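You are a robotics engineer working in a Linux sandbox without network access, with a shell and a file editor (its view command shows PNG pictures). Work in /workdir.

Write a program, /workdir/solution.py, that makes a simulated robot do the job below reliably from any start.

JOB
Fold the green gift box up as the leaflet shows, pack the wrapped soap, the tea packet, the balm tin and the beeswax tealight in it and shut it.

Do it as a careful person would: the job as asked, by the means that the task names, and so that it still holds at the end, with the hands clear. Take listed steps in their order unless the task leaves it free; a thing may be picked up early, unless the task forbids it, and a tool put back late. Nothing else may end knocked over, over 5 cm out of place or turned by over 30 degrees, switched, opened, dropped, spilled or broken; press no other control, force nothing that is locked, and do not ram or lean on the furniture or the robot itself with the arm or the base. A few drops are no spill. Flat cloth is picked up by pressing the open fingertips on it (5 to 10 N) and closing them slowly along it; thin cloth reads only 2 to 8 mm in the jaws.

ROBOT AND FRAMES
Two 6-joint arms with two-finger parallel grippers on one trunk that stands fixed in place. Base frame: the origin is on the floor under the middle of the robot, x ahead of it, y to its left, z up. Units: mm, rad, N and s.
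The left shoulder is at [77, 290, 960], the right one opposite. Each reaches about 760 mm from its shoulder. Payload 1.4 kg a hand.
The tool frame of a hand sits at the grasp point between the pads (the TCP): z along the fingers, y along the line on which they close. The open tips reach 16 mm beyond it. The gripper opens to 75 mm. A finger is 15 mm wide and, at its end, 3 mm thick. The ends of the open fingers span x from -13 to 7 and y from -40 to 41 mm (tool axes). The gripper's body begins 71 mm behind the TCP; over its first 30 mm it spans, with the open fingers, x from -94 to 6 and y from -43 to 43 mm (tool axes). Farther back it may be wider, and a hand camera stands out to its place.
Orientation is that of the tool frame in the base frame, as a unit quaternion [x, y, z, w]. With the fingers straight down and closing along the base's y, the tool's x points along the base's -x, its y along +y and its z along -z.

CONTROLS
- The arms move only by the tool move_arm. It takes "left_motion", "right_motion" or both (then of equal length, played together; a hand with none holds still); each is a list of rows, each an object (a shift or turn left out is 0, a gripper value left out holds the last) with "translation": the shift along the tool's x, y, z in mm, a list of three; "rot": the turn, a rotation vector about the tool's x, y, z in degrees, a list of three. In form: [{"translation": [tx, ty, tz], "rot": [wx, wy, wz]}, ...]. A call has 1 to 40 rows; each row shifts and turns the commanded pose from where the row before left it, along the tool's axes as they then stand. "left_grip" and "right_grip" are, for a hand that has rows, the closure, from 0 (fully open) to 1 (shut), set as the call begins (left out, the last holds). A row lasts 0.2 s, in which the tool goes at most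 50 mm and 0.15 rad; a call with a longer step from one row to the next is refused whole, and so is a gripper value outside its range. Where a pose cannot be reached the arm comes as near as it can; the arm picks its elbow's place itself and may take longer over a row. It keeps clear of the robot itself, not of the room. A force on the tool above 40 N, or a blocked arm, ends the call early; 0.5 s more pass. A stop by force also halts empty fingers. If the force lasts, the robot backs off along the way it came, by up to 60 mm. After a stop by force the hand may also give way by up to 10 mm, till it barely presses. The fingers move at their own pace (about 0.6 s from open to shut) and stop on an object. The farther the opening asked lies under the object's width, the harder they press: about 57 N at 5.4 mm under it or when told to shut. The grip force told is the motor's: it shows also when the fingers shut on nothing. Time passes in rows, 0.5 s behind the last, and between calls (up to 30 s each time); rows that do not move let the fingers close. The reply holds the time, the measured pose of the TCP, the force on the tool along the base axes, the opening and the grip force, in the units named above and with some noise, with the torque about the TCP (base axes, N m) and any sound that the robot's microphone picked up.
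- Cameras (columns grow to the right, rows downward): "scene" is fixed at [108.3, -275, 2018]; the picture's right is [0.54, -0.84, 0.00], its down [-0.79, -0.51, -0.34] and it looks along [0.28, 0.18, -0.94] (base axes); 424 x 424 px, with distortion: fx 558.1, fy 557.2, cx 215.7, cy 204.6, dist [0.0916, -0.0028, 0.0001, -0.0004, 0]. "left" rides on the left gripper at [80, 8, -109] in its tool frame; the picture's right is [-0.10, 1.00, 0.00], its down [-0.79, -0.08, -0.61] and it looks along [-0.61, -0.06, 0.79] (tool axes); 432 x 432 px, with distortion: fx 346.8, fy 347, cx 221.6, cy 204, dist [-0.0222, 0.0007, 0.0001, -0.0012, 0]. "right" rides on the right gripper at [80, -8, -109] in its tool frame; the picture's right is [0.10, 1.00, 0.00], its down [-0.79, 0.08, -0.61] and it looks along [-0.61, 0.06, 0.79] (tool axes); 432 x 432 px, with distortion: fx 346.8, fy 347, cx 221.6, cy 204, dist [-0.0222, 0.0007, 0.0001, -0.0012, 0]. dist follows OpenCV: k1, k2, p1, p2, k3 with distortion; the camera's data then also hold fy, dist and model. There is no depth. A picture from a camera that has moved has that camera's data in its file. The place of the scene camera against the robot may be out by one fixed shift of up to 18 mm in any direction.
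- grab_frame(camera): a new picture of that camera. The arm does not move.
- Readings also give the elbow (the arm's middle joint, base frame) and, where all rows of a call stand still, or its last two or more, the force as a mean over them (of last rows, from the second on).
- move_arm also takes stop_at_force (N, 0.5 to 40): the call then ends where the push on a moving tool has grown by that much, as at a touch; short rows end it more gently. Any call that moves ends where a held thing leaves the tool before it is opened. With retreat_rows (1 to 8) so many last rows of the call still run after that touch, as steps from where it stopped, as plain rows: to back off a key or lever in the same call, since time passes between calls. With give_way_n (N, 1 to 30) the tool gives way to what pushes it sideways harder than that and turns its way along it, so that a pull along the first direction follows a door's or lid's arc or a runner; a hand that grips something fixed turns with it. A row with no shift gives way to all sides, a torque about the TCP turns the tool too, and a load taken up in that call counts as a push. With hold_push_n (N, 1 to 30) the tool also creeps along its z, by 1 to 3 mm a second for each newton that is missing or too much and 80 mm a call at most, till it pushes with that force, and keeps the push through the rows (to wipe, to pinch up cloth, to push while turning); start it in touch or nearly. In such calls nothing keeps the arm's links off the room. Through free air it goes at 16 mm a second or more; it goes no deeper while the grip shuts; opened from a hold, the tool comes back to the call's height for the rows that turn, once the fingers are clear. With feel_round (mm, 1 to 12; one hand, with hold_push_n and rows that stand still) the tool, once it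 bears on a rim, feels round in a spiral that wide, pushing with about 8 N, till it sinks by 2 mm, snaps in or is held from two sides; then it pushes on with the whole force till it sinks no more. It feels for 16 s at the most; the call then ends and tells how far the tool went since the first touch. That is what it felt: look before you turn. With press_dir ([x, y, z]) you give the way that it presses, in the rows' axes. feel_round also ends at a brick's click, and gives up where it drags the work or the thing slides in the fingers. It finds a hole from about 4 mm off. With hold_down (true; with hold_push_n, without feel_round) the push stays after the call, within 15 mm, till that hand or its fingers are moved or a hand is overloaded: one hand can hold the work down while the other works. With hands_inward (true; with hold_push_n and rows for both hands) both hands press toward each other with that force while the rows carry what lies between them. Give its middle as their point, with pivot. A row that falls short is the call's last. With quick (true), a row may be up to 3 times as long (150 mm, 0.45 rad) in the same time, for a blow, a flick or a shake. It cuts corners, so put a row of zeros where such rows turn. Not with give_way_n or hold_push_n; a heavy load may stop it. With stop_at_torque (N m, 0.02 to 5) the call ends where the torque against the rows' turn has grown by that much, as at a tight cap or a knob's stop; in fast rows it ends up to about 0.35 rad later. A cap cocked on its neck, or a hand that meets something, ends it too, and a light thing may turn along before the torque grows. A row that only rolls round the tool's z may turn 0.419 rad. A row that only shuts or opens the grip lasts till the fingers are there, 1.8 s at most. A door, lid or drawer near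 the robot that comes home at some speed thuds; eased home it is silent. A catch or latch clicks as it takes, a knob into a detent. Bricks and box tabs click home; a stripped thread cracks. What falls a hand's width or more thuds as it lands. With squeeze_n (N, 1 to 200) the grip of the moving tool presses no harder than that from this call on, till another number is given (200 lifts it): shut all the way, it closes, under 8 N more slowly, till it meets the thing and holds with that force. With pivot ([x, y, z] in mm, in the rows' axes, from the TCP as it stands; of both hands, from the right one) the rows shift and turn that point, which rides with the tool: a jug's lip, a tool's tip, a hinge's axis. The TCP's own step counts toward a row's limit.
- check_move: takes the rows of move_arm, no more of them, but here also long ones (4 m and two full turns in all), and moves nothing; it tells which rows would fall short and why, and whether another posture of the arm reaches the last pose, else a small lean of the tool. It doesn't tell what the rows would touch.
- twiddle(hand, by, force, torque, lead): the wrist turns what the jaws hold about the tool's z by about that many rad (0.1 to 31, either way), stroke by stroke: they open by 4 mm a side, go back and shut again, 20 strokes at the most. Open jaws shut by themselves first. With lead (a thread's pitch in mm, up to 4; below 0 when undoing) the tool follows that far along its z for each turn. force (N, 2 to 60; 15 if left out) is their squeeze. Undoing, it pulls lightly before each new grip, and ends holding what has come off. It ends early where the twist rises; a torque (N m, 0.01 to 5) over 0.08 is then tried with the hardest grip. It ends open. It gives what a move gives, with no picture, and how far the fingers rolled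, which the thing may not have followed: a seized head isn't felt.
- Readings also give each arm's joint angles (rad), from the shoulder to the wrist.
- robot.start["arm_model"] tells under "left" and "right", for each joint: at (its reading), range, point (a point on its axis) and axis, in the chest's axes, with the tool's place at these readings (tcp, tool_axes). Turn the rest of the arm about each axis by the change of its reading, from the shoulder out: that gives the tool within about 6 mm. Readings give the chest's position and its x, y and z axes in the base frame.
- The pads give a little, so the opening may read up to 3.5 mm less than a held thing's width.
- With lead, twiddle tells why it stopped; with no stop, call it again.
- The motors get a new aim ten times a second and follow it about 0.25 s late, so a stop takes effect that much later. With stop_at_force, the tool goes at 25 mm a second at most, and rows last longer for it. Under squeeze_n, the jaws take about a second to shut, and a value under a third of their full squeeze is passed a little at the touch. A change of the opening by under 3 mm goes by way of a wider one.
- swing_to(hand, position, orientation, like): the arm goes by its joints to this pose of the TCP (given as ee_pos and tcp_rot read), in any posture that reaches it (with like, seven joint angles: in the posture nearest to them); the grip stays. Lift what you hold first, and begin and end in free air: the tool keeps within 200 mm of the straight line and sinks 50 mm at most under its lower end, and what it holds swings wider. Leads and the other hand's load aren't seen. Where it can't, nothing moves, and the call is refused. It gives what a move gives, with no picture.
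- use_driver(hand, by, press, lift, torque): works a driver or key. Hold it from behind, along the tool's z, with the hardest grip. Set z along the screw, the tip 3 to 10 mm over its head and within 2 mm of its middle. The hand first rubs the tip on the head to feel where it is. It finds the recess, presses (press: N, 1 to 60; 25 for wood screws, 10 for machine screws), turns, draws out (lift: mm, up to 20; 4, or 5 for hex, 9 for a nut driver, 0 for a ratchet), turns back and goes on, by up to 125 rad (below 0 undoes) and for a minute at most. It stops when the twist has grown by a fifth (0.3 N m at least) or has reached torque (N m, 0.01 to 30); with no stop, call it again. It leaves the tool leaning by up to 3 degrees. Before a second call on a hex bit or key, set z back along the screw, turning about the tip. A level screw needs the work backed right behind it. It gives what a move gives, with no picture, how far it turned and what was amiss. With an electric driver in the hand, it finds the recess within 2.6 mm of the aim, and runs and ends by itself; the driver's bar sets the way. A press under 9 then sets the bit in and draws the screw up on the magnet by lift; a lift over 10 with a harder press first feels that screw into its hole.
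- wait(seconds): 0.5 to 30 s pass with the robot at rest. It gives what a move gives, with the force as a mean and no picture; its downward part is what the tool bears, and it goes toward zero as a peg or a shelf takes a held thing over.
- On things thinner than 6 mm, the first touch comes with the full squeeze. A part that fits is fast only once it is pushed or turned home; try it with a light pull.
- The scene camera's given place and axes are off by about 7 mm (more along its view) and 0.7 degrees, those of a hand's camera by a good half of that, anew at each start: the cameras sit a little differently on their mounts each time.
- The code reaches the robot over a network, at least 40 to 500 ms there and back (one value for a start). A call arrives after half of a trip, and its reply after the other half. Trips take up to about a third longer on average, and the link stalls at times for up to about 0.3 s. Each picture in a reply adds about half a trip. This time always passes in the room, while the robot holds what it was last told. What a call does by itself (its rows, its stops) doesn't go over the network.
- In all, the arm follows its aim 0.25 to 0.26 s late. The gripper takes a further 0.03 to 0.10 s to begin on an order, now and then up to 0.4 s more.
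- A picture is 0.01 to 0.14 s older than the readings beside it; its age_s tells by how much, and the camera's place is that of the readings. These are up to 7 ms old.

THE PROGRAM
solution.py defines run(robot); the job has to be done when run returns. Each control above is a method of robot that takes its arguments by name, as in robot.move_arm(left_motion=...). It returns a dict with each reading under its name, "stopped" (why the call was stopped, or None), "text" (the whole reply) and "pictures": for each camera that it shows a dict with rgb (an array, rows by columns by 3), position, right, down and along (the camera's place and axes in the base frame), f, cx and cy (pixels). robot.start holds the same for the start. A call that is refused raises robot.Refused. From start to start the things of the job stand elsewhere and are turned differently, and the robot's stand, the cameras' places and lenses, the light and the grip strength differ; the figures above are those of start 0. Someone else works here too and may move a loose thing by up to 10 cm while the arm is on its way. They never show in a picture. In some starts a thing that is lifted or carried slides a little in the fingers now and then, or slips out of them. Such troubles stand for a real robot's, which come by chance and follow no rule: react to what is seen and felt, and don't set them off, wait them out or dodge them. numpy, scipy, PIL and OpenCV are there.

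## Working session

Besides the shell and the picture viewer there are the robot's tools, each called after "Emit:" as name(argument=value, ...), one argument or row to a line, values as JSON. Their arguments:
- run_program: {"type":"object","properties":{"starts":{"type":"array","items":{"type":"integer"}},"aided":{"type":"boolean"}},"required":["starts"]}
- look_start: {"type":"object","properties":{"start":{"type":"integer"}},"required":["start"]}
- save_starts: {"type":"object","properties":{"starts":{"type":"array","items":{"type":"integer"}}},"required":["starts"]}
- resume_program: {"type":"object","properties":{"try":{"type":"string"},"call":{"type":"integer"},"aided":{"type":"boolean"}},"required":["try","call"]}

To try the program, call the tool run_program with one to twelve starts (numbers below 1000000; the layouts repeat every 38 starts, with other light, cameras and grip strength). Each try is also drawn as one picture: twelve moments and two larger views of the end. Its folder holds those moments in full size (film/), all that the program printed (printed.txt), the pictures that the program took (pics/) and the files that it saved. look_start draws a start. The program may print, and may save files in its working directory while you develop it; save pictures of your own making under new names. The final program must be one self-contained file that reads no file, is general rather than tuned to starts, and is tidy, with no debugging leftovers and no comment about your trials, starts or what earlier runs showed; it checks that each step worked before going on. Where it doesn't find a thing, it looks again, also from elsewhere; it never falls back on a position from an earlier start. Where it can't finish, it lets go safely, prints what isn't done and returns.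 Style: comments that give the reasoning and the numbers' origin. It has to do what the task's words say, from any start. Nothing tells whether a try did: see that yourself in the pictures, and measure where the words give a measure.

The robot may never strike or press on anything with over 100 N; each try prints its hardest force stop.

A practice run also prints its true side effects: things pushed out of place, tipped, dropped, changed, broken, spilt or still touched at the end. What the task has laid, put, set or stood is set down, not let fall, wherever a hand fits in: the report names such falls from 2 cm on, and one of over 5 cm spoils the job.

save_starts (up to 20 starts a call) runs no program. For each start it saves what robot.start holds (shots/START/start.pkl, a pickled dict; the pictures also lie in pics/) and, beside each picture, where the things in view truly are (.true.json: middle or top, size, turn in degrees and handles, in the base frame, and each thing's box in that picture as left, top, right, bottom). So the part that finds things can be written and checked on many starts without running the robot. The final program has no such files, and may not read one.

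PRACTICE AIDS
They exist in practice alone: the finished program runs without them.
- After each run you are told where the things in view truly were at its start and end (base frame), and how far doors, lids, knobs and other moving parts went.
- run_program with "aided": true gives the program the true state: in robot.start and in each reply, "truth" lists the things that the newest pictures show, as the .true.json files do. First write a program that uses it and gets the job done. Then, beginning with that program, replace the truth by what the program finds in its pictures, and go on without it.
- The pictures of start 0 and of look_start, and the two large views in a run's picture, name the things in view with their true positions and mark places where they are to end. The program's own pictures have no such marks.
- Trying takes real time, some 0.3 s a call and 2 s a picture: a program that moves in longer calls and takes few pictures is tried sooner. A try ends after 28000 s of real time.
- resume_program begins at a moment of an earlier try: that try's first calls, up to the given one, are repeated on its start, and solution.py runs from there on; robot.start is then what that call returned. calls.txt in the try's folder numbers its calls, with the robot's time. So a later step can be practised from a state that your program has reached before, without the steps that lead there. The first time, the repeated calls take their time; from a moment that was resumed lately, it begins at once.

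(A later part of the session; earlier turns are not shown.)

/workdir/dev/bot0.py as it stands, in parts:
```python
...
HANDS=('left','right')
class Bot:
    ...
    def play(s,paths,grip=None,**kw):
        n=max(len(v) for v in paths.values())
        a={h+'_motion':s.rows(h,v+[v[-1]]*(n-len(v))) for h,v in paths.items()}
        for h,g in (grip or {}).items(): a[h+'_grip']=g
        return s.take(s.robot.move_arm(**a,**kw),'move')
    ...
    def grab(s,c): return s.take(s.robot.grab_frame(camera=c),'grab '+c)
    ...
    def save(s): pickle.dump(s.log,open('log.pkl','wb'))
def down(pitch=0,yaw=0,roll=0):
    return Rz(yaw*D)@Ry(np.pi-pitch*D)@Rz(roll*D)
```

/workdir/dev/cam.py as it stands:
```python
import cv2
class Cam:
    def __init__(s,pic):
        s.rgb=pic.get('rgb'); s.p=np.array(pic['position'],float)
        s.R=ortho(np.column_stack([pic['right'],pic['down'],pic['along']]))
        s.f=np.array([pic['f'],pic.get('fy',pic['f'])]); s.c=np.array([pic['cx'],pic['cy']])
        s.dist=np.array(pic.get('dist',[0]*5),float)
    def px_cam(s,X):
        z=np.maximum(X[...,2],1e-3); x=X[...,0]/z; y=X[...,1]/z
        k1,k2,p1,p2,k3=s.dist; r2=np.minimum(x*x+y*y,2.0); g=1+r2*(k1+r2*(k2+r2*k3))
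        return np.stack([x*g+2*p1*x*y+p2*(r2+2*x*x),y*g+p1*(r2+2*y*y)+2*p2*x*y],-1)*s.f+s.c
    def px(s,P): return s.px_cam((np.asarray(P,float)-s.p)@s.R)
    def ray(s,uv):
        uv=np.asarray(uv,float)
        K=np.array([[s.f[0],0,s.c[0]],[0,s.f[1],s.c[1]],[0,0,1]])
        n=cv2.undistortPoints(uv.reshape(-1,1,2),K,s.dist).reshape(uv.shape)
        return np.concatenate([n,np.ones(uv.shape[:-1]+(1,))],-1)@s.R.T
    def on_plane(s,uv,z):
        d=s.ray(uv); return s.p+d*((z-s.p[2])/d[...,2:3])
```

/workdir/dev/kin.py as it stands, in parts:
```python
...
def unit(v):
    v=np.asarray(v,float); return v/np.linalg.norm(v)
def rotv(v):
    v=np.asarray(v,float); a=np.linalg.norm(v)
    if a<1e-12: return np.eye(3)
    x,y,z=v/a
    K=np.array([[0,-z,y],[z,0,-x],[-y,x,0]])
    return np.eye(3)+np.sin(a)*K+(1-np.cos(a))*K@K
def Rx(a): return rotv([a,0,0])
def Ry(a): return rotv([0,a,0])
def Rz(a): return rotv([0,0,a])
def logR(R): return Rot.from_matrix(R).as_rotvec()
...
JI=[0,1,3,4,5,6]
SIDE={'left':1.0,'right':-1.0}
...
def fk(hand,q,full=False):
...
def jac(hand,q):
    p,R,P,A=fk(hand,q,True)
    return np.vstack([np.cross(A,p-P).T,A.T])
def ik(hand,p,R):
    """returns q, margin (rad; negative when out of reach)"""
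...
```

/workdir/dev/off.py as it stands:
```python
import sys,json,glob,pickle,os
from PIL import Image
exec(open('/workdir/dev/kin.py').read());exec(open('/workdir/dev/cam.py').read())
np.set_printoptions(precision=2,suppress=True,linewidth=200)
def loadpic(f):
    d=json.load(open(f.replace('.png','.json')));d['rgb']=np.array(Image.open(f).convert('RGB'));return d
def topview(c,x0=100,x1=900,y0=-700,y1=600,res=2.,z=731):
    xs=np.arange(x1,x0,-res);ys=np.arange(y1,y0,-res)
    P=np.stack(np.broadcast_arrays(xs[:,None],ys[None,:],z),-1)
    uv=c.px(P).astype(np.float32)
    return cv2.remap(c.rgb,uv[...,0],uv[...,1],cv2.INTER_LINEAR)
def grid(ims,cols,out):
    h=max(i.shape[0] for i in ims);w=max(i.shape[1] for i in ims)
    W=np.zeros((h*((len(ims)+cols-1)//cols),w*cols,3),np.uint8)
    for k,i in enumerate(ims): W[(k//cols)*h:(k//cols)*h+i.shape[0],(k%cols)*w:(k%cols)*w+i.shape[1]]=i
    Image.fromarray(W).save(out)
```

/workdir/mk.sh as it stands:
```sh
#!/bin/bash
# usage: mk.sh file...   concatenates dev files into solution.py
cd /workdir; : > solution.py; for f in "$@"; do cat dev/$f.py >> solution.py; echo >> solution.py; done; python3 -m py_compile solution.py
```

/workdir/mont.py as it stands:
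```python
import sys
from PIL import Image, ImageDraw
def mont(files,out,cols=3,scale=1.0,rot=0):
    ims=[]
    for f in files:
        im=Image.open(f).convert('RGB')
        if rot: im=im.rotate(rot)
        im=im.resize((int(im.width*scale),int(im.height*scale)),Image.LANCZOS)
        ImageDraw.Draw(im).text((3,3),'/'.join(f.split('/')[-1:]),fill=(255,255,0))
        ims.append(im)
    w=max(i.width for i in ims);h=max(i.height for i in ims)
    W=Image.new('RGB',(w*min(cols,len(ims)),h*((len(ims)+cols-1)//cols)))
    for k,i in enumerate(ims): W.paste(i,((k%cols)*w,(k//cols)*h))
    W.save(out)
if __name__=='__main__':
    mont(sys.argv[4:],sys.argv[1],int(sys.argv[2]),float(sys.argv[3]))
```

```bash
cd /workdir; d=$(ls -d runs/*|tail -1); cat $d/printed.txt; ls $d $d/pics; python3 mont.py /tmp/a.png 4 1 $d/pics/*right.png
```

```text
zero right t 0.9 cmd [266.6 -23.  940.7] err [-0.1  0.   0.1] [0. 0. 0.] dq(mrad) [ 0 -1  0  0  1  2] F [-0.2, 0.1, 0.1] 
t: 0.9
left_ee_pos: [342.2, 247.9, 938.7]
left_tcp_rot: [0.003, 1.0, 0.0, -0.009]
left_force: [0.2, -0.8, -0.5]
left_mean force: [0.16, 0.12, 0.11]
left_torque: [-0.04, 0.01, -0.01]
left_opening: 74.9
left_grip_force: 0.1
left_joint angles: [0.157, 0.251, 0.0, 1.709, 1.201, 1.569, 0.152]
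left_elbow: [144.2, 287.1, 1216.4]
right_ee_pos: [266.5, -23.0, 940.8]
right_tcp_rot: [-0.01, 1.0, 0.001, -0.009]
right_force: [-0.2, 0.1, 0.1]
right_mean force: [-0.05, 0.31, 0.03]
right_torque: [0.02, 0.02, -0.01]
right_opening: 75.1
right_grip_force: 0.1
right_joint angles: [0.831, 0.41, 0.0, 1.487, 1.255, 1.557, 0.812]
right_elbow: [144.9, -207.0, 1201.7]
right joints allow a turn about the tool's z of: [1.222, -2.967]
chest position: [0.2, 0.2, 960.0]
chest axes: [[1.0, 0.0, 0.0], [0.0, 1.0, 0.0], [0.0, 0.0, 1.0]] ['stopped', 'text', 't', 'left_ee_pos', 'left_tcp_rot', 'left_force', 'left_mean force', 'left_torque', 'left_opening', 'left_grip_force', 'left_joint angles', 'left_elbow', 'right_ee_pos', 'right_tcp_rot', 'right_force', 'right_mean force', 'right_torque', 'right_opening', 'right_grip_force', 'right_joint angles', 'right_elbow', "right joints allow a turn about the tool's z of", 'chest position', 'chest axes', 'truth', 'pictures']
 right t 2.9 cmd [ 380. -200.  900.] err [-4.7  4.4  4.5] [ 0.1  0.5 -1.9] dq(mrad) [ 10 -11  -1  19  -5  43] F [-1.9, -0.1, 0.6] 
same right t 3.9 cmd [ 380. -200.  900.] err [-3.5  2.8  4. ] [ 0.2  0.3 -0.8] dq(mrad) [  6 -11  -1  16  -5  20] F [-2.5, -0.5, 0.3] 
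same right t 4.8 cmd [ 380. -200.  900.] err [-3.5  2.8  4. ] [ 0.2  0.3 -0.8] dq(mrad) [  6 -10  -1  16  -5  20] F [-1.6, -0.1, 1.6] 
same right t 5.8 cmd [ 380. -200.  900.] err [-3.5  2.8  4. ] [ 0.2  0.3 -0.8] dq(mrad) [  6 -10  -1  14  -5  20] F [-1.7, -0.4, 0.5] 
wait right t 9.5 cmd [ 380. -200.  900.] err [-3.4  2.7  3.9] [ 0.2  0.3 -0.8] dq(mrad) [  6 -10  -1  14  -5  20] F [-1.8, 0.0, 1.7] 
 right t 10.5 cmd [ 382. -200.  900.] err [-5.2  2.7  3.8] [ 0.2  0.3 -0.8] dq(mrad) [  7 -17   8  13  -5  19] F [-4.0, -2.0, -0.3] 
 right t 11.5 cmd [ 384. -200.  900.] err [-7.3  1.8  1.9] [ 0.1  0.7 -0.7] dq(mrad) [  7 -15  18   9  -5  19] F [-6.1, -0.3, -0.3] 
 right t 12.5 cmd [ 386. -200.  900.] err [-6.5  2.5  2.6] [ 0.2  0.3 -0.5] dq(mrad) [  8 -19  18   6  -5  17] F [-5.9, -0.9, -0.6] 
 right t 13.5 cmd [ 388. -200.  900.] err [-7.1  2.9  3.1] [ 0.2  0.2 -0.5] dq(mrad) [  9 -23  23   4  -5  18] F [-5.4, -0.5, -0.8] 
 right t 14.4 cmd [ 392. -200.  900.] err [-5.1  2.5  2.3] [ 0.3  0.  -0.5] dq(mrad) [  7 -20  22  -2  -5  16] F [-5.5, 0.1, -2.1] 
 right t 15.4 cmd [ 396. -200.  900.] err [-4.5  2.6  2.4] [ 0.3 -0.3 -0.6] dq(mrad) [  7 -23  25  -9  -5  15] F [-6.3, -0.5, -0.9] 
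 right t 16.4 cmd [ 392. -200.  900.] err [-0.7  2.5  2.2] [ 0.3 -0.3 -0.5] dq(mrad) [  4 -10   4  -3  -5  12] F [0.3, 1.7, 1.0] 
 right t 17.4 cmd [ 388. -200.  900.] err [2.4 2.4 1.6] [ 0.3 -0.3 -0.5] dq(mrad) [  1   3 -12   4  -5   9] F [3.3, 1.4, 1.4] 
 right t 18.4 cmd [ 384. -200.  900.] err [ 0.4  1.2 -2.5] [ 0.1  0.8 -0.5] dq(mrad) [  0  16 -13   9  -5   7] F [5.3, 1.3, 1.1] 
 right t 19.4 cmd [ 380. -200.  900.] err [-1.3  0.1 -6.3] [-0.2  1.7 -0.3] dq(mrad) [ -1  29 -10  11  -5   4] F [6.7, 1.9, 0.2] 
 right t 20.4 cmd [ 376. -200.  900.] err [ 0.  -0.3 -4.5] [-0.1  1.4 -0.3] dq(mrad) [ -2  28 -17  14  -5   1] F [5.9, 1.2, 1.0] 
 right t 21.4 cmd [ 372. -200.  900.] err [-0.1 -1.2 -4.6] [-0.1  1.5 -0.2] dq(mrad) [ -5  26 -15  15  -5  -2] F [5.2, 2.2, 1.2] 
 right t 22.3 cmd [ 380. -200.  900.] err [-7.2 -1.5 -4.1] [-0.1  1.4 -0.3] dq(mrad) [-1 -1 23  2 -5  4] F [-3.1, -1.6, -1.5] 
 right t 23.3 cmd [ 380. -198.  900.] err [-6.  -2.8 -3.3] [-0.1  1.1 -0.3] dq(mrad) [-4 -3 21  3 -5 -1] F [-3.3, -0.4, -1.3] 
 right t 24.3 cmd [ 380. -196.  900.] err [-6.  -4.3 -3.2] [-0.1  1.1 -0.2] dq(mrad) [-9 -5 24  2 -5 -6] F [-3.0, -1.8, -1.6] 
 right t 25.3 cmd [ 380. -194.  900.] err [-5.2 -3.9 -2.1] [-0.   0.9  0.1] dq(mrad) [ -7  -7  22   1  -5 -11] F [-4.3, -1.3, -1.0] 
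 right t 26.2 cmd [ 380. -192.  900.] err [-5.6 -4.1 -2.1] [-0.   0.9  0.3] dq(mrad) [ -9  -9  23   0  -5 -14] F [-4.4, -1.3, -1.4] 
 right t 27.2 cmd [ 380. -188.  900.] err [-5.6 -4.1 -1.3] [0.1 0.7 0.3] dq(mrad) [ -7 -13  26  -2  -5 -14] F [-3.7, -1.6, -2.3] 
 right t 28.2 cmd [ 380. -184.  900.] err [-4.8 -3.6  0.3] [0.2 0.2 0.3] dq(mrad) [ -9 -16  25  -4  -5 -14] F [-5.3, -2.5, -1.5] 
 right t 29.2 cmd [ 380. -188.  900.] err [-4.4 -0.6  0.3] [0.2 0.3 0.2] dq(mrad) [  0 -11  19  -2  -5  -3] F [-4.0, -1.0, -1.0] 
 right t 30.1 cmd [ 380. -192.  900.] err [-3.6  2.2  0. ] [ 0.2  0.3 -0. ] dq(mrad) [ 7 -7 12  0 -5  7] F [-2.0, -0.4, -1.1] 
 right t 31.1 cmd [ 380. -196.  900.] err [-2.7  3.   0.1] [ 0.2  0.3 -0.5] dq(mrad) [ 6 -5  6  0 -5 15] F [-0.3, -0.5, -0.2] 
 right t 32.1 cmd [ 380. -200.  900.] err [-1.5  3.2  0. ] [ 0.2  0.2 -0.6] dq(mrad) [ 6 -1  0  2 -5 16] F [0.2, 1.1, 0.3] 
 right t 33.1 cmd [ 380. -204.  900.] err [-0.7  3.6  0. ] [ 0.2  0.2 -0.6] dq(mrad) [ 7  3 -6  4 -4 18] F [1.3, 1.9, 0.0] 
 right t 34.1 cmd [ 380. -208.  900.] err [ 0.5  3.5 -0.2] [ 0.2  0.2 -0.6] dq(mrad) [ 5  7 -9  6 -4 16] F [2.6, 1.5, 0.6] 
 right t 35.1 cmd [ 380. -200.  900.] err [ 0.1 -3.   0.2] [ 0.2  0.3 -0.2] dq(mrad) [-10   1   0   2  -4  -6] F [-0.4, -1.3, 0.9] 
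 right t 36.0 cmd [ 380. -200.  902.] err [ 0.  -2.9 -1.8] [ 0.2  0.3 -0.2] dq(mrad) [-10   3   6  -3  -4  -6] F [-1.0, -0.8, -0.7] 
 right t 37.0 cmd [ 380. -200.  904.] err [-0.1 -2.9 -3.7] [ 0.2  0.3 -0.2] dq(mrad) [-10   5  11 -11  -4  -6] F [-1.0, -1.0, -1.6] 
 right t 38.0 cmd [ 380. -200.  906.] err [-1.6 -3.1 -5.4] [ 0.1  0.6 -0.2] dq(mrad) [-10   6  17 -11  -4  -6] F [-1.5, -1.2, -2.0] 
 right t 39.0 cmd [ 380. -200.  908.] err [-3.2 -3.6 -7. ] [-0.   1.  -0.2] dq(mrad) [-10   6  22 -11  -4  -6] F [-2.2, -1.7, -2.5] 
 right t 39.9 cmd [ 380. -200.  912.] err [-1.9 -3.4 -7.5] [-0.   0.9 -0.2] dq(mrad) [-10  11  19 -13  -4  -6] F [-2.0, -1.4, -2.9] 
 right t 40.9 cmd [ 380. -200.  916.] err [-2.1 -3.3 -8.8] [-0.   1.1 -0.2] dq(mrad) [-10  14  20 -15  -4  -6] F [-1.6, -0.9, -1.8] 
 right t 41.9 cmd [ 380. -200.  912.] err [-2.3 -3.3 -4.7] [-0.1  1.1 -0.2] dq(mrad) [-8  9  8  1 -4 -6] F [-0.3, -1.2, -0.8] 
 right t 42.8 cmd [ 380. -200.  908.] err [-2.  -3.  -0.8] [-0.   1.  -0.2] dq(mrad) [-8  6 -3 15 -4 -6] F [2.7, -0.2, 0.2] 
 right t 43.8 cmd [ 380. -200.  904.] err [ 1.1 -2.2  2.5] [ 0.2  0.3 -0.1] dq(mrad) [ -8   3 -15  15  -4  -6] F [3.2, -0.1, 1.2] 
 right t 44.8 cmd [ 380. -200.  900.] err [ 1.  -2.   3.6] [ 0.2  0.1 -0.1] dq(mrad) [ -8  -1 -14  14  -4  -6] F [2.9, 0.3, 1.6] 
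 right t 45.8 cmd [ 380. -200.  896.] err [ 1.7 -1.5  5.3] [ 0.2 -0.2 -0.1] dq(mrad) [ -8  -5 -16  17  -4  -6] F [2.1, -0.9, 1.2] 
 right t 46.8 cmd [ 380. -200.  892.] err [ 1.3 -1.6  5.7] [ 0.2 -0.3 -0.1] dq(mrad) [ -8  -8 -13  15  -4  -4] F [2.1, 0.0, 1.3] 
 right t 47.7 cmd [ 380. -200.  900.] err [ 1.5 -1.6 -2.3] [ 0.2 -0.3 -0.1] dq(mrad) [ -8  -1   7 -14  -4  -6] F [-1.5, -0.8, -0.7] 
-0.4143092091161513
 right t 49.1 cmd [ 420. -150.  920.] err [ -9.2 -20.7  -2.5] [-0.1 -9.1  0.8] dq(mrad) [ -18 -398  692 -442   56  -19] F [-5.1, -2.1, -0.7] 
-0.07402026032272513
 right t 50.9 cmd [ 380. -250.  900.] err [-12.9 -13.1 -14.9] [-0.3 -4.6 -2. ] dq(mrad) [ -32 -131  244 -193   12    8] F [4.8, -0.3, 0.3] 
-0.4805802656933822
 right t 52.9 cmd [400. -50. 900.] err [ -21.4 -104.7   -6.8] [  2.3  -7.4 -12.9] dq(mrad) [-206 -500  874 -506   18   27] F [-7.0, -4.3, -1.6] 
-0.2869546995715302
 right t 54.9 cmd [ 400. -150.  860.] err [ -42.9 -108.3  -15.5] [ -0.4  -4.8 -11.6] dq(mrad) [-267 -442  854 -486   48  -50] F [5.4, -1.5, -0.6] 
-0.15567299350872688
 right t 56.6 cmd [ 400. -250.  860.] err [-63.8 -95.5 -19.1] [  1.   -5.1 -15.4] dq(mrad) [-310 -339  656 -406    0  -45] F [5.9, -1.6, -1.7] 
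-0.4264273439882227
 right t 59.0 cmd [400. -50. 860.] err [ -12.9 -108.    -6.9] [  1.5  -9.2 -11.2] dq(mrad) [-228 -545  983 -594   45  -17] F [-5.7, -0.5, -0.3] 
-0.07210644245645192
 right t 60.6 cmd [330. -50. 860.] err [-20.7 -94.9 -17.7] [ -0.6  -4.8 -11.9] dq(mrad) [-213 -357  683 -398   46   13] F [4.8, 1.2, 0.2] 
-0.16021253994634663
 right t 63.2 cmd [ 480.  -50. 1000.] err [ -45.5 -122.8  -14.7] [  0.7  -3.6 -13.9] dq(mrad) [-202 -657 1142 -545   23   33] F [-0.1, 0.7, -2.1] 
0.1444928208289924
 right t 64.9 cmd [ 480. -150. 1000.] err [ -57.9 -122.9   -7.8] [ -0.3  -5.6 -15.4] dq(mrad) [-256 -498  766 -361   28    6] F [5.0, 0.9, 2.2] 
runs/004_start19:
calls.txt
film
film.png
log.pkl
pics
printed.txt
solution.py

runs/004_start19/pics:
000_left.json
000_left.png
000_right.json
000_right.png
000_scene.json
000_scene.png
055_right.json
055_right.png
057_right.json
057_right.png
060_right.json
060_right.png
062_right.json
062_right.png
064_right.json
064_right.png
067_right.json
067_right.png
069_right.json
069_right.png
071_right.json
071_right.png
074_right.json
074_right.png
```

View /tmp/a.png

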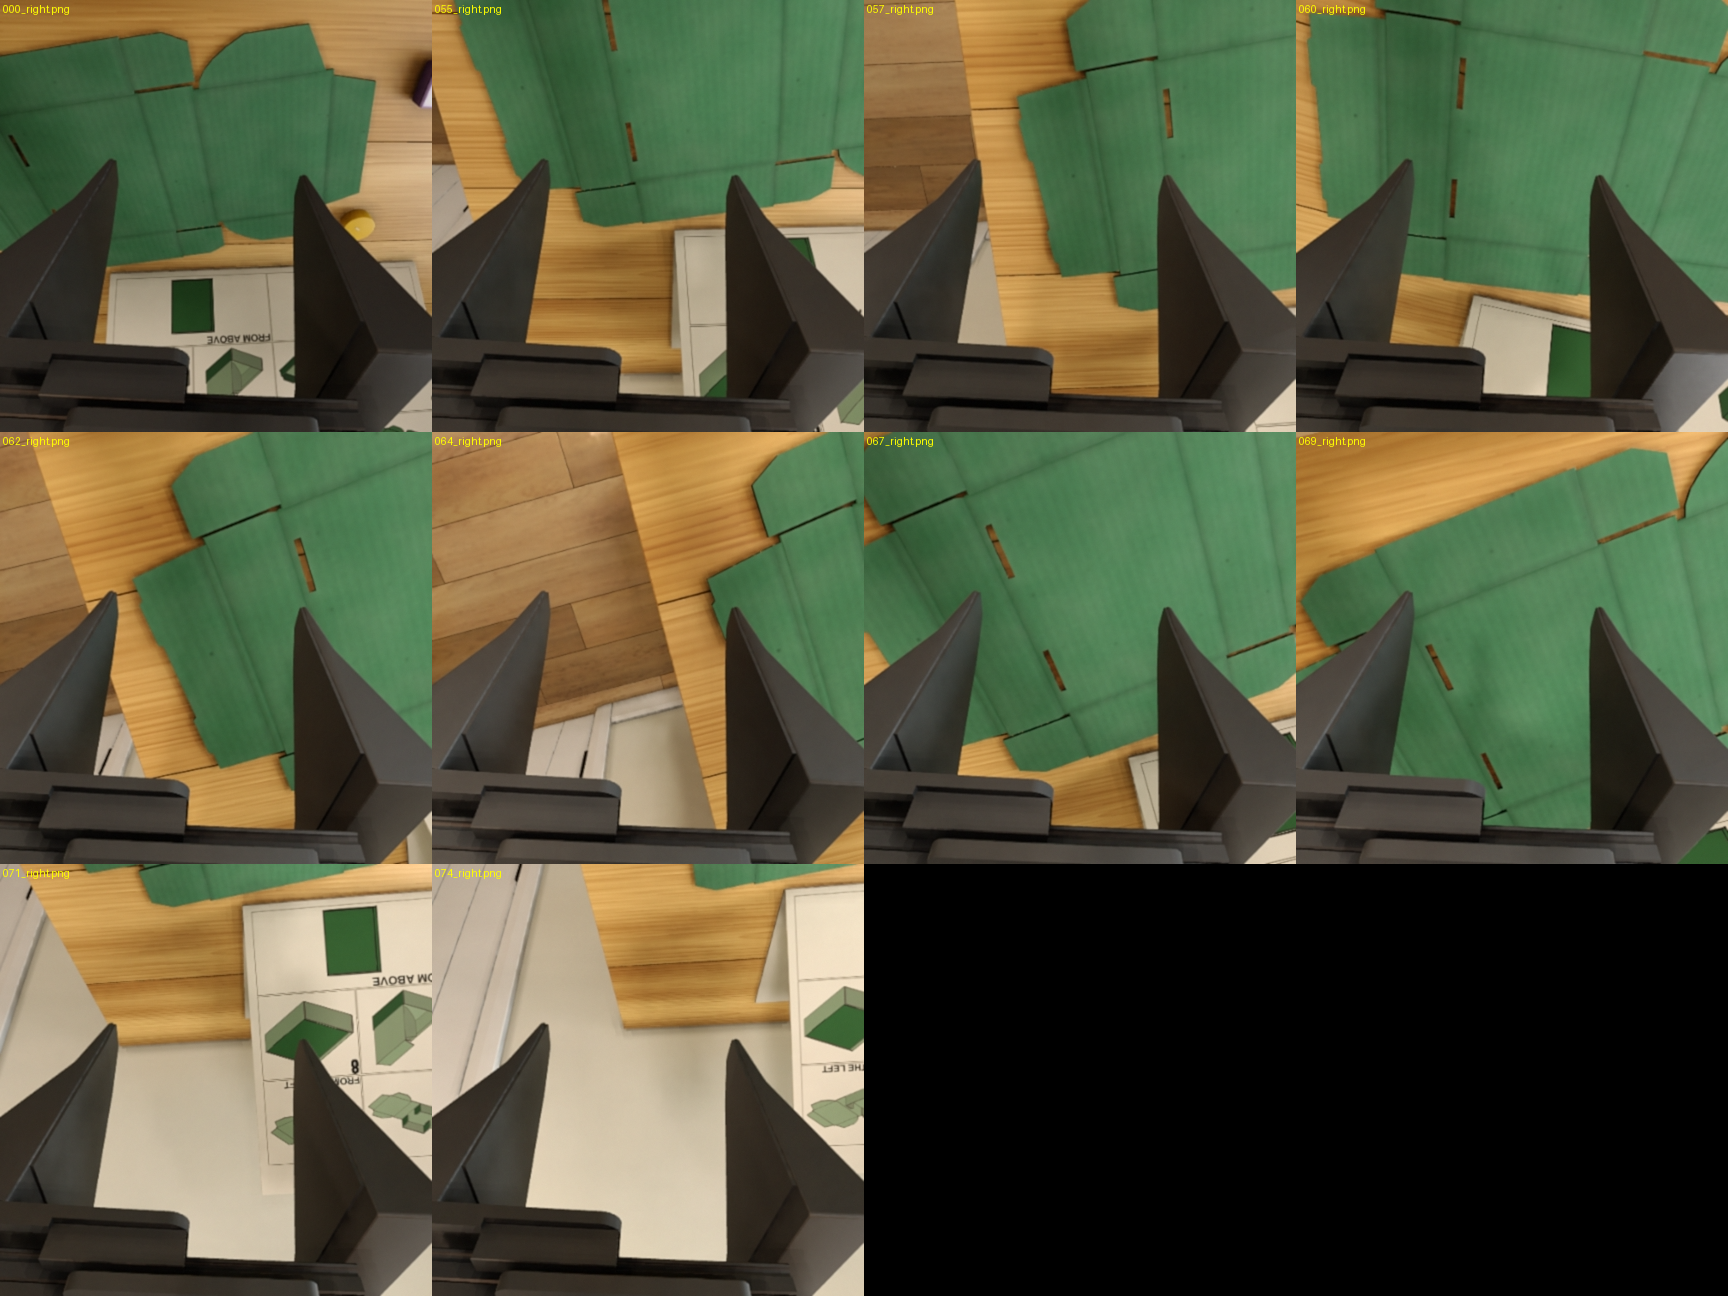

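```bash
cd /workdir; cat > /tmp/t.py <<'E'
exec(open('dev/off.py').read())
from collections import defaultdict
acc=defaultdict(list)
def add(things):
    T={t['name']:t for t in things}
    if 'green gift box' not in T: return
    b=T['green gift box'];c=np.array(b['centre'])
    P=[np.array(t['pivot']) for n,t in T.items() if n in('green gift box lid flap','green gift box lid')]
    yaw=b['yaw']*D
    if P:
        d=P[0]-c;yaw=np.arctan2(-d[0],d[1])
    R=Rz(yaw)
    for n,t in T.items():
        if 'pivot' in t:
            acc[n].append(np.r_[(np.array(t['pivot'])-c)@R,(np.array(t['centre'])-c)@R,(np.array(t.get('handles',[t['centre']])[0])-c)@R,np.array(t['axis'])@R])
        if 'top' in t and 'inside' in n: acc[n].append((np.array(t['top'])-c)@R)
for i in range(38):
    T=[]
    for f in glob.glob(f'shots/{i}/pics/*.true.json'): T+=json.load(open(f))['things']
    add(T)
L=pickle.load(open('runs/004_start19/log.pkl','rb'))
T=[]
for l in L:
    t=l['r'].get('truth')
    T+= t if isinstance(t,list) else t.get('things',[])
add(T)
for n,v in sorted(acc.items()): print(n[15:].ljust(18),len(v),np.mean(v,0).round(1))
print(type(L[-3]['r']['truth']), L[-3]['r'].keys(), L[-4]['r'].keys())
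E
python3 /tmp/t.py
```

```text
back wall          37 [ 0.1 69.1  0.   0.  93.7  0.   0.  93.7  0.   1.  -0.   0. ]
front wall         16 [ -0.1 -69.1   0.   -0.3 -93.8   0.   -0.3 -93.8   0.   -1.    0.    0. ]
inner wall         5 [  -0.6 -124.8    0.    -0.5 -149.1    0.    -0.4 -165.2    0.    -1.     0.     0. ]
inside             38 [-0.1  1.8  2. ]
left back ear      36 [-111.7   65.6    0.  -110.9   93.3    0.  -101.1  114.1    0.     1.    -0.     0. ]
left front ear     22 [-111.9  -65.8    0.  -111.1  -95.     0.  -101.2 -117.6    0.    -1.     0.     0. ]
left lid wing      36 [ -82.   182.4    0.  -100.4  185.1    0.  -115.   196.7    0.     0.     1.     0. ]
left side          33 [ -86.4   -0.1    0.  -111.2   -0.1    0.  -111.2   -0.1    0.     0.     1.     0. ]
lid                36 [ -0.1 118.1   0.   -0.  182.2   0.   -0.  182.2   0.    1.   -0.    0. ]
lid flap           30 [  0.1 246.    0.   -0.  266.3   0.    0.  279.    0.    1.   -0.    0. ]
right back ear     15 [111.8  65.6   0.  111.1  93.1   0.  106.5 114.1   0.    1.   -0.    0. ]
right front ear    4 [ 111.   -65.6    0.   110.4  -94.8    0.   106.2 -117.6    0.    -1.     0.     0. ]
right lid wing     16 [ 82.  182.1   0.  100.4 185.    0.  115.1 196.6   0.   -0.   -1.    0. ]
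right side         10 [ 86.3  -0.2   0.  111.1  -0.1   0.  111.1  -0.1   0.   -0.   -1.    0. ]
wall top           9 [  -0.1 -118.     0.    -0.1 -121.5    0.    -0.1 -121.5    0.    -1.     0.     0. ]
<class 'list'> dict_keys(['stopped', 'text', 'taken', 'truth']) dict_keys(['stopped', 'text', 't', 'left_ee_pos', 'left_tcp_rot', 'left_force', 'left_torque', 'left_opening', 'left_grip_force', 'left_joint angles', 'left_elbow', 'right_ee_pos', 'right_tcp_rot', 'right_force', 'right_torque', 'right_opening', 'right_grip_force', 'right_joint angles', 'right_elbow', "right joints allow a turn about the tool's z of", 'chest position', 'chest axes', 'truth'])
```

```bash
cd /workdir; cat >> dev/off.py <<'E'
def boxview(c,ctr,yaw,res=0.5,z=733,x=(-150,150),y=(-190,300)):
    ys=np.arange(y[0],y[1],res);xs=np.arange(x[0],x[1],res)
    P=np.stack(np.broadcast_arrays(xs[:,None],ys[None,:],0.),-1)@Rz(yaw).T+[ctr[0],ctr[1],z]
    uv=c.px(P).astype(np.float32)
    return cv2.remap(c.rgb,uv[...,0],uv[...,1],cv2.INTER_CUBIC)
def drawgrid(im,res=0.5,x=(-150,150),y=(-190,300),step=50):
    im=im.copy()
    for v in range(-300,301,step):
        a=int((v-x[0])/res);b=int((v-y[0])/res)
        if 0<=a<im.shape[0]: im[a,::4]=255;cv2.putText(im,str(v),(0,a),0,0.4,(255,255,0))
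        if 0<=b<im.shape[1]: im[::4,b]=255;cv2.putText(im,str(v),(b,10),0,0.4,(255,255,0))
    return im
E
cat > /tmp/t.py <<'E'
exec(open('dev/off.py').read())
ims=[]
for f in ['000_right','000_scene','060_right','069_right']:
    c=Cam(loadpic(f'runs/004_start19/pics/{f}.png'))
    ims.append(drawgrid(boxview(c,[396,-121],9.1*D,0.6),0.6))
grid(ims,2,'/tmp/a.png')
E
python3 /tmp/t.py
```

```text
(no output)
```

View /tmp/a.png

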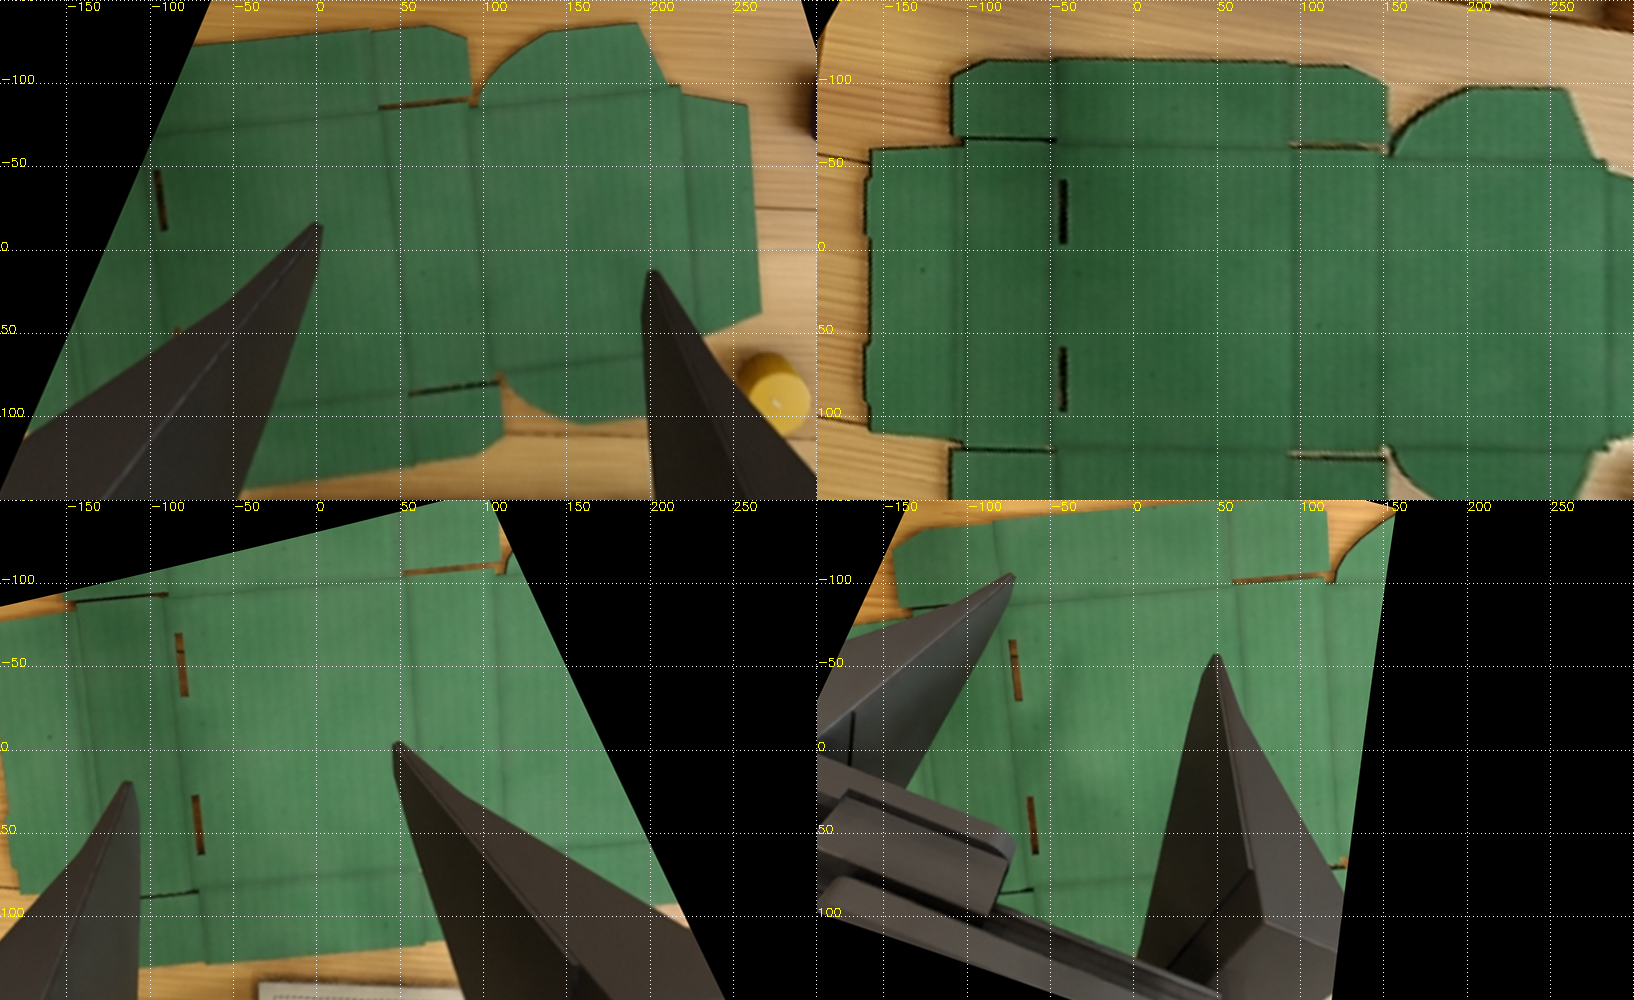

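```bash
cd /workdir; cat > dev/fit0.py <<'E'
HALF=[(0,-173),(30,-173),(32,-177),(62,-177),(64,-173),(83,-173),(83,-125),(88,-124),(124,-124),(135,-103),(136,-66),(136,66),(135,100),(124,121),(88,121),(84,121),(95,132),(110,150),(119,170),(119,225),(82,238),(82,246),(78,246),(70,287),(0,287)]
def outline_pts(half,step=4):
    poly=np.array(half+[(-x,y) for x,y in half[-2:0:-1]],float)
    P=[];N=[]
    for a,b in zip(poly,np.roll(poly,-1,0)):
        L=np.linalg.norm(b-a)
        if L<8: continue
        t=(b-a)/L;n=int(L//step)
        for k in range(n):
            P.append(a+(b-a)*(k+.5)/n);N.append([t[1],-t[0]])
    for s in (1,-1):
        pass
    return np.c_[P,np.zeros(len(P))],np.c_[N,np.zeros(len(P))]
def greenness(rgb):
    f=rgb.astype(np.float32)
    return (f[...,1]-f[...,0])/(f[...,1]+f[...,0]+20)
def samp(im,uv):
    uv=uv.astype(np.float32)
    return cv2.remap(im,uv[...,0],uv[...,1],cv2.INTER_LINEAR,borderMode=cv2.BORDER_REPLICATE)
def fit_flat(c,Rb,pb,P,N,ranges=(40,30,20,12,8,5,4,3,3),dbg=None):
    """adjust box pose (Rb,pb) in the camera's nominal frame"""
    g=greenness(c.rgb);H,W=g.shape
    v=c.rgb.max(-1).astype(np.float32);sat=c.rgb.max(-1).astype(int)-c.rgb.min(-1)
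    fing=cv2.dilate(cv2.morphologyEx(((sat<22)&(v<130)&(g<0.08)).astype(np.uint8),cv2.MORPH_OPEN,np.ones((7,7))),np.ones((5,5))).astype(np.float32)
    x=np.zeros(6)
    def X(x,P): return (P@Rb.T+pb-c.p)@rotv(x[3:]).T+c.p+x[:3]
    for rg in ranges:
        uv=c.px(X(x,P));n=c.px(X(x,P+N))-uv
        t=c.px(X(x,P+np.cross(N,[0,0,1])))-uv;t/=np.linalg.norm(t,axis=1)[:,None]
        m=np.c_[t[:,1],-t[:,0]];m*=np.sign((m*n).sum(1))[:,None]
        s=np.arange(-rg-2,rg+2.1,0.5)
        S=uv[:,None]+m[:,None]*s[None,:,None]
        G=samp(g,S);dG=G[:,:-6]-G[:,6:];ss=s[3:-3]
        dG=dG*(G[:,:-6]>0.08)*(G[:,6:]<0.06)*(samp(fing,S)[:,6:]<0.1)
        dG*=((S>1)&(S<[W-2,H-2])).all(-1)[:,6:]&((S>1)&(S<[W-2,H-2])).all(-1)[:,:-6]
        k=(dG*np.exp(-0.5*(ss/rg)**2)).argmax(1);ar=np.arange(len(k));ok=dG[ar,k]>0.12
        w=np.maximum(dG-0.5*dG[ar,k][:,None],0)*(np.abs(ss[None]-ss[k][:,None])<2.1);off=(w*ss).sum(1)/(w.sum(1)+1e-9)
        tgt=uv+m*off[:,None]
        for it in range(4):
            f=lambda x:((c.px(X(x,P[ok]))-tgt[ok])*m[ok]).sum(1)
            r=f(x);eps=np.array([.1,.1,.1,1e-3,1e-3,1e-3]);J=np.column_stack([(f(x+np.eye(6)[i]*eps[i])-r)/eps[i] for i in range(6)])
            sg=max(0.6,rg/4);w=1/(1+(r/sg)**2)/sg**2/4
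            Pi=np.diag(1/np.array([15,15,15,.06,.06,.06])**2)
            A=J.T@(J*w[:,None])+Pi;x-=np.linalg.solve(A,J.T@(w*r)+Pi@x)
    r=f(x);Rd=rotv(x[3:])
    # true camera pose if the box is where it was said to be
    c2=Cam.__new__(Cam);c2.__dict__.update(c.__dict__);c2.R=Rd.T@c.R;c2.p=c.p-Rd.T@x[:3]
    return c2,int((np.abs(r)<1.2).sum()),int(ok.sum()),np.linalg.inv(A)
E
cat > /tmp/t.py <<'E'
exec(open('dev/off.py').read());exec(open('dev/fit0.py').read())
def boxtruth(i):
    T={}
    for f in glob.glob(f'shots/{i}/pics/*.true.json'):
        for t in json.load(open(f))['things']: T[t['name']]=t
    c=np.array(T['green gift box']['centre']);yaw=T['green gift box']['yaw']*D
    for n in('green gift box lid flap',):
        if n in T: d=np.array(T[n]['handles'][0])-c;yaw=np.arctan2(-d[0],d[1])
    return c,yaw
P,N=outline_pts(HALF)
jobs=[(i,f'shots/{i}/pics/000_{h}.png') for i in range(38) for h in('right','left')]+[(19,f) for f in sorted(glob.glob('runs/004_start19/pics/0[56]*right.png'))]
ims=[];ws=[]
for i,f in jobs:
    c=Cam(loadpic(f));ctr,yaw=boxtruth(i)
    g=greenness(c.rgb)
    if (g>0.1).mean()<0.15: continue
    c2,n,m,C=fit_flat(c,Rz(yaw),np.r_[ctr[:2],732.5],P,N)
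    if n<70: continue
    print(i,f[-13:],n,m,c2.p-c.p,logR(c2.R@c.R.T)/D)
    im=boxview(c2,ctr,yaw,0.3,732.5).astype(np.float32)
    sat=im.max(-1)-im.min(-1)
    ok=~cv2.dilate(cv2.morphologyEx(((sat<22)&(im.max(-1)<130)).astype(np.uint8),cv2.MORPH_OPEN,np.ones((19,19))),np.ones((15,15))).astype(bool)
    ims.append(im*ok[...,None]);ws.append(ok)
S=np.sum(ims,0);W=np.sum(ws,0)
S=S+S[::-1];W=W+W[::-1]
im=(S/np.maximum(W,1)[...,None])
im=np.clip((im-20)*1.4,0,255).astype(np.uint8)
Image.fromarray(drawgrid(im,0.3,step=20)[480:]).save('/tmp/a.png');np.save('/tmp/avg.npy',S/np.maximum(W,1)[...,None])
E
python3 /tmp/t.py
```

```text
0 000_right.png 184 256 [ 3.58  0.91 -2.84] [-3.14  1.27 -1.4 ]
1 000_right.png 178 257 [-4.88 -2.97  3.57] [-0.83 -0.44  2.52]
2 000_right.png 130 169 [ 0.1  -2.07  0.54] [-1.74 -0.81  2.48]
3 000_right.png 121 166 [-9.09 -5.66  1.86] [ 1.05 -3.2   3.71]
4 000_right.png 129 203 [ 0.31  5.31 -4.51] [-0.67 -0.48 -0.7 ]
5 000_right.png 141 183 [-2.94 -3.03 -7.69] [-0.33 -1.35  1.17]
5 /000_left.png 88 119 [-6.84  3.18  4.98] [-2.56 -0.29  1.15]
6 000_right.png 177 248 [ 4.38 -6.5   3.87] [-1.61  2.75 -0.57]
6 /000_left.png 82 97 [-5.64 -0.77 -0.52] [ 1.2  -0.24 -1.64]
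7 000_right.png 137 196 [-7.13 -0.72  5.24] [ 0.13 -0.71  2.82]
8 000_right.png 158 200 [-9.96  8.49 -6.12] [-1.57 -3.07 -0.43]
9 000_right.png 135 183 [-10.14  -3.27  -1.01] [ 0.2  -2.77  5.71]
10 000_right.png 170 223 [-4.58  5.11  1.88] [-1.28  1.26 -1.41]
11 000_right.png 154 194 [ -3.91 -10.72  -0.8 ] [-0.89  0.5  -0.44]
12 000_right.png 149 205 [ -2.63   6.64 -10.15] [ 0.93 -3.84 -0.58]
12 /000_left.png 111 131 [8.61 9.94 2.62] [-2.26  0.49  0.46]
13 000_right.png 119 179 [ 2.05 -4.75  4.11] [-2.15  0.8   0.03]
14 000_right.png 122 177 [-2.9  -1.94  2.19] [-1.97 -0.4   1.91]
15 000_right.png 137 214 [ 3.93 -6.8   3.06] [-2.78  3.25  1.31]
16 000_right.png 155 226 [-0.62 -2.49 -1.56] [-1.2   0.91  0.33]
17 000_right.png 159 190 [-4.11 -0.28 -1.18] [ 0.13 -1.15  1.07]
18 000_right.png 113 136 [12.62 -5.97  3.93] [-1.15  1.76  0.03]
19 000_right.png 132 188 [-15.92  19.97  -9.52] [ 3.17 -2.86 -4.96]
20 000_right.png 187 254 [-10.89   4.44  -8.69] [ 0.42 -3.43  2.49]
21 000_right.png 141 213 [ 2.42 -3.18 -7.94] [-1.61  2.05  1.07]
22 000_right.png 160 210 [-4.6  -6.35  5.65] [-0.74  0.76 -2.06]
23 000_right.png 169 214 [-9.57  9.11  2.45] [ 0.93 -0.31 -5.65]
24 000_right.png 180 245 [-6.9  -3.51 -7.84] [-3.04 -3.17  3.4 ]
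25 000_right.png 184 253 [ 3.78 -9.77 -1.06] [-0.02  1.26  3.37]
26 000_right.png 117 173 [-3.01 -6.91  2.15] [ 0.18 -1.66  5.51]
27 000_right.png 131 189 [-7.5  -2.22 -4.15] [-0.8  -2.71  3.49]
28 000_right.png 196 236 [1.29 0.29 5.83] [-1.7   0.62 -1.19]
29 000_right.png 86 121 [-7.67  2.97  0.22] [ 0.81 -2.89  1.64]
30 000_right.png 191 250 [ 2.59 17.31 -4.  ] [-1.46 -1.04  1.16]
31 000_right.png 83 124 [ 8.3  11.74  1.98] [-0.36  1.82 -3.54]
32 000_right.png 189 255 [-13.03   5.68 -18.41] [ 1.59 -6.43 -2.74]
33 000_right.png 178 221 [-9.37  4.94  0.69] [ 0.16 -2.4  -2.12]
34 000_right.png 148 205 [ -7.45  10.12 -13.69] [ 0.77 -3.84 -3.56]
35 000_right.png 118 152 [-4.94  1.48  5.97] [-1.91  2.53  0.91]
36 000_right.png 190 251 [ 2.94  6.45 -5.8 ] [-3.68  0.93 -2.09]
37 000_right.png 164 233 [ 2.89 -7.88 -2.7 ] [-2.23  0.78  0.66]
19 055_right.png 82 112 [ 2.65 15.37 -9.83] [ 0.48 -2.6  -5.22]
19 060_right.png 91 106 [-22.75  16.33 -14.98] [ 0.62 -5.49 -4.86]
```

View /tmp/a.png

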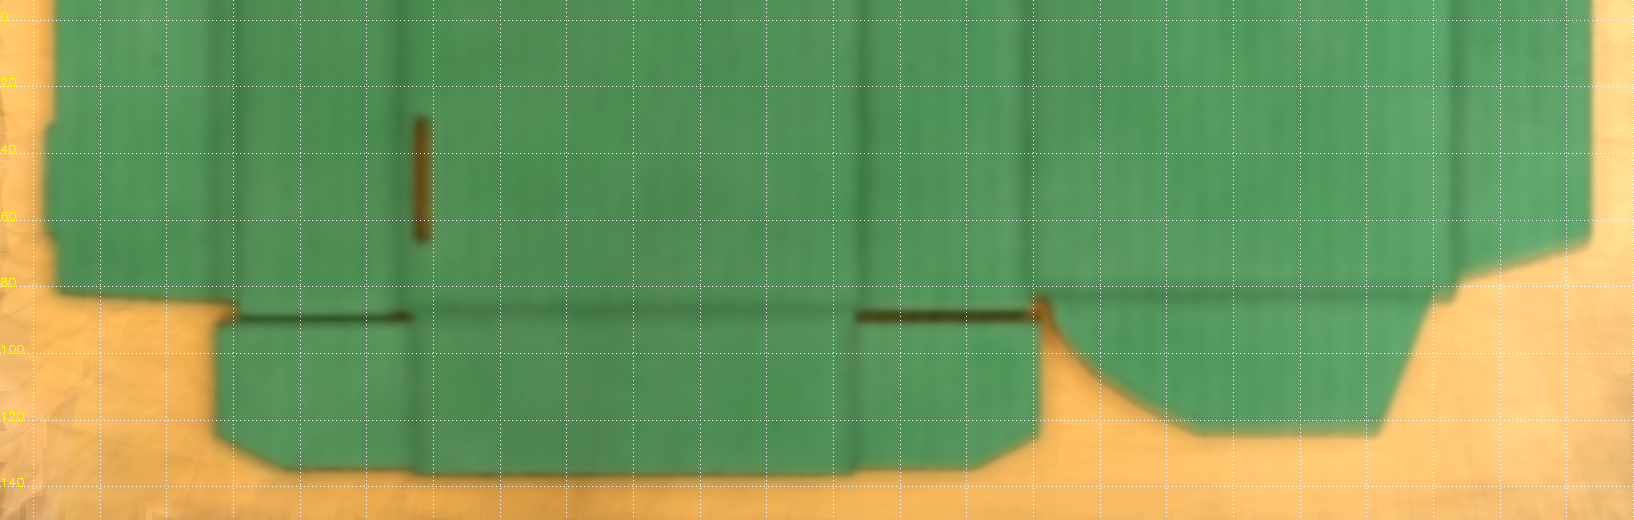

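```bash
cd /workdir; sed -i 's/^HALF=.*/HALF=[(0,-173.3),(30.5,-173.3),(32,-176),(64,-176),(65.5,-173.3),(82.5,-173.3),(84.7,-126),(91,-125.2),(124.5,-125.2),(134.5,-104.5),(134.5,-67),(136,-66),(136,66),(134.5,67),(134.5,102.5),(125,122),(91,122),(92,128),(107,140),(118,157),(124,169.5),(124,224),(84.5,238.5),(84,246),(77.5,248),(67,287.5),(0,287.5)]/' dev/fit0.py
cat > /tmp/t.py <<'E'
exec(open('dev/off.py').read())
L=pickle.load(open('runs/004_start19/log.pkl','rb'))
X=[];Y=[]
for l in L[:45]:
    r=l['r'];q=np.array(r['right_joint angles'])[JI];qc=ik('right',*l['cmd']['right'])[0]
    J=jac('right',q);tau=J[:3].T@np.array(r['right_force'])/1000+J[3:].T@np.array(r['right_torque'])
    X.append(q-qc);Y.append(tau)
X=np.array(X);Y=np.array(Y)
for j in range(6):
    a=np.polyfit(X[:,j],Y[:,j],1);print(j,a,np.std(Y[:,j]-np.polyval(a,X[:,j])),X[:,j].min(),X[:,j].max(),Y[:,j].min(),Y[:,j].max())
E
python3 /tmp/t.py
cat > dev/e2.py <<'E'
def truth(r): return {t['name'].replace('green gift box ',''):t for t in r['truth']}
CAMP={'right':np.array([80,-8,-109.]),'left':np.array([80,8,-109.])}
def jgo(b,h,p,R):
    q0=ik(h,*b.cmd[h])[0];q1=ik(h,p,R)[0]
    n=int(np.ceil(np.abs(q1-q0).max()/0.07))+1
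    path=[fk(h,q0+(q1-q0)*k/n) for k in range(1,n+1)]
    while path:
        b.play({h:path[:38]+[path[:38][-1]]*2});path=path[38:]
def run(robot):
    b=Bot(robot);T=truth(robot.start);box=T['green gift box'];c=np.array(box['centre']);Rb=Rz(box['yaw']*D)
    rs=np.random.RandomState(1)
    park={h:([230,330*SIDE[h],980],down(0,0)) for h in HANDS}
    for h in HANDS: jgo(b,h,*park[h])
    b.grab('scene')
    for h in HANDS:
        n=0;s=SIDE[h]
        while n<14:
            tgt=c+Rb@[rs.uniform(-40,40),rs.uniform(-20,140),0]
            yaw=np.arctan2(tgt[1]-300*s,tgt[0]-60)
            R=Rz(yaw)@Ry(np.pi-rs.uniform(-20,45)*D)@Rx(rs.uniform(-35,35)*D)@Rz(rs.uniform(-90,90)*D)
            d=R@unit([-0.45,0,0.89])
            if d[2]>-0.7: continue
            p=tgt-d*rs.uniform(260,380)-R@CAMP[h]
            q,m=ik(h,p,R)
            if m<0.2 or p[2]<830 or p[0]<260 or p[0]>520 or (p+R@CAMP[h])[0]>520 or (p-R[:,2]*166)[0]<200: continue
            jgo(b,h,p,R);b.grab(h);n+=1
            if b.r['stopped']: print(b.r['stopped'])
        jgo(b,h,*park[h])
    b.save()
E
./mk.sh kin cam bot0 e2
```

```text
0 [23.77  0.03] 0.18568526522433051 -0.0101107830698271 0.009889216930172917 -0.46524222425668826 0.506549674690475
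1 [-18.26   0.12] 0.4774136614365884 -0.023056566445493643 0.029170612112645544 -0.6991961263511669 1.0040679245675537
2 [79.07 -0.13] 0.4383909102131923 -0.016927402893615717 0.02556493485926703 -2.073448527326187 2.0279912138669443
3 [-27.87   0.35] 0.7327195770117767 -0.01493386060752755 0.019185542241672016 -1.5831768829332236 1.447759906730608
4 [32.54  0.13] 0.13833526869496654 -0.004796326794896499 0.0007332583852093233 -0.28843915481125426 0.2145997806813446
5 [ 4.47 -0.02] 0.05463071230596864 -0.014498931586179264 0.042889216930172835 -0.14957625654937462 0.16426577292309985
```

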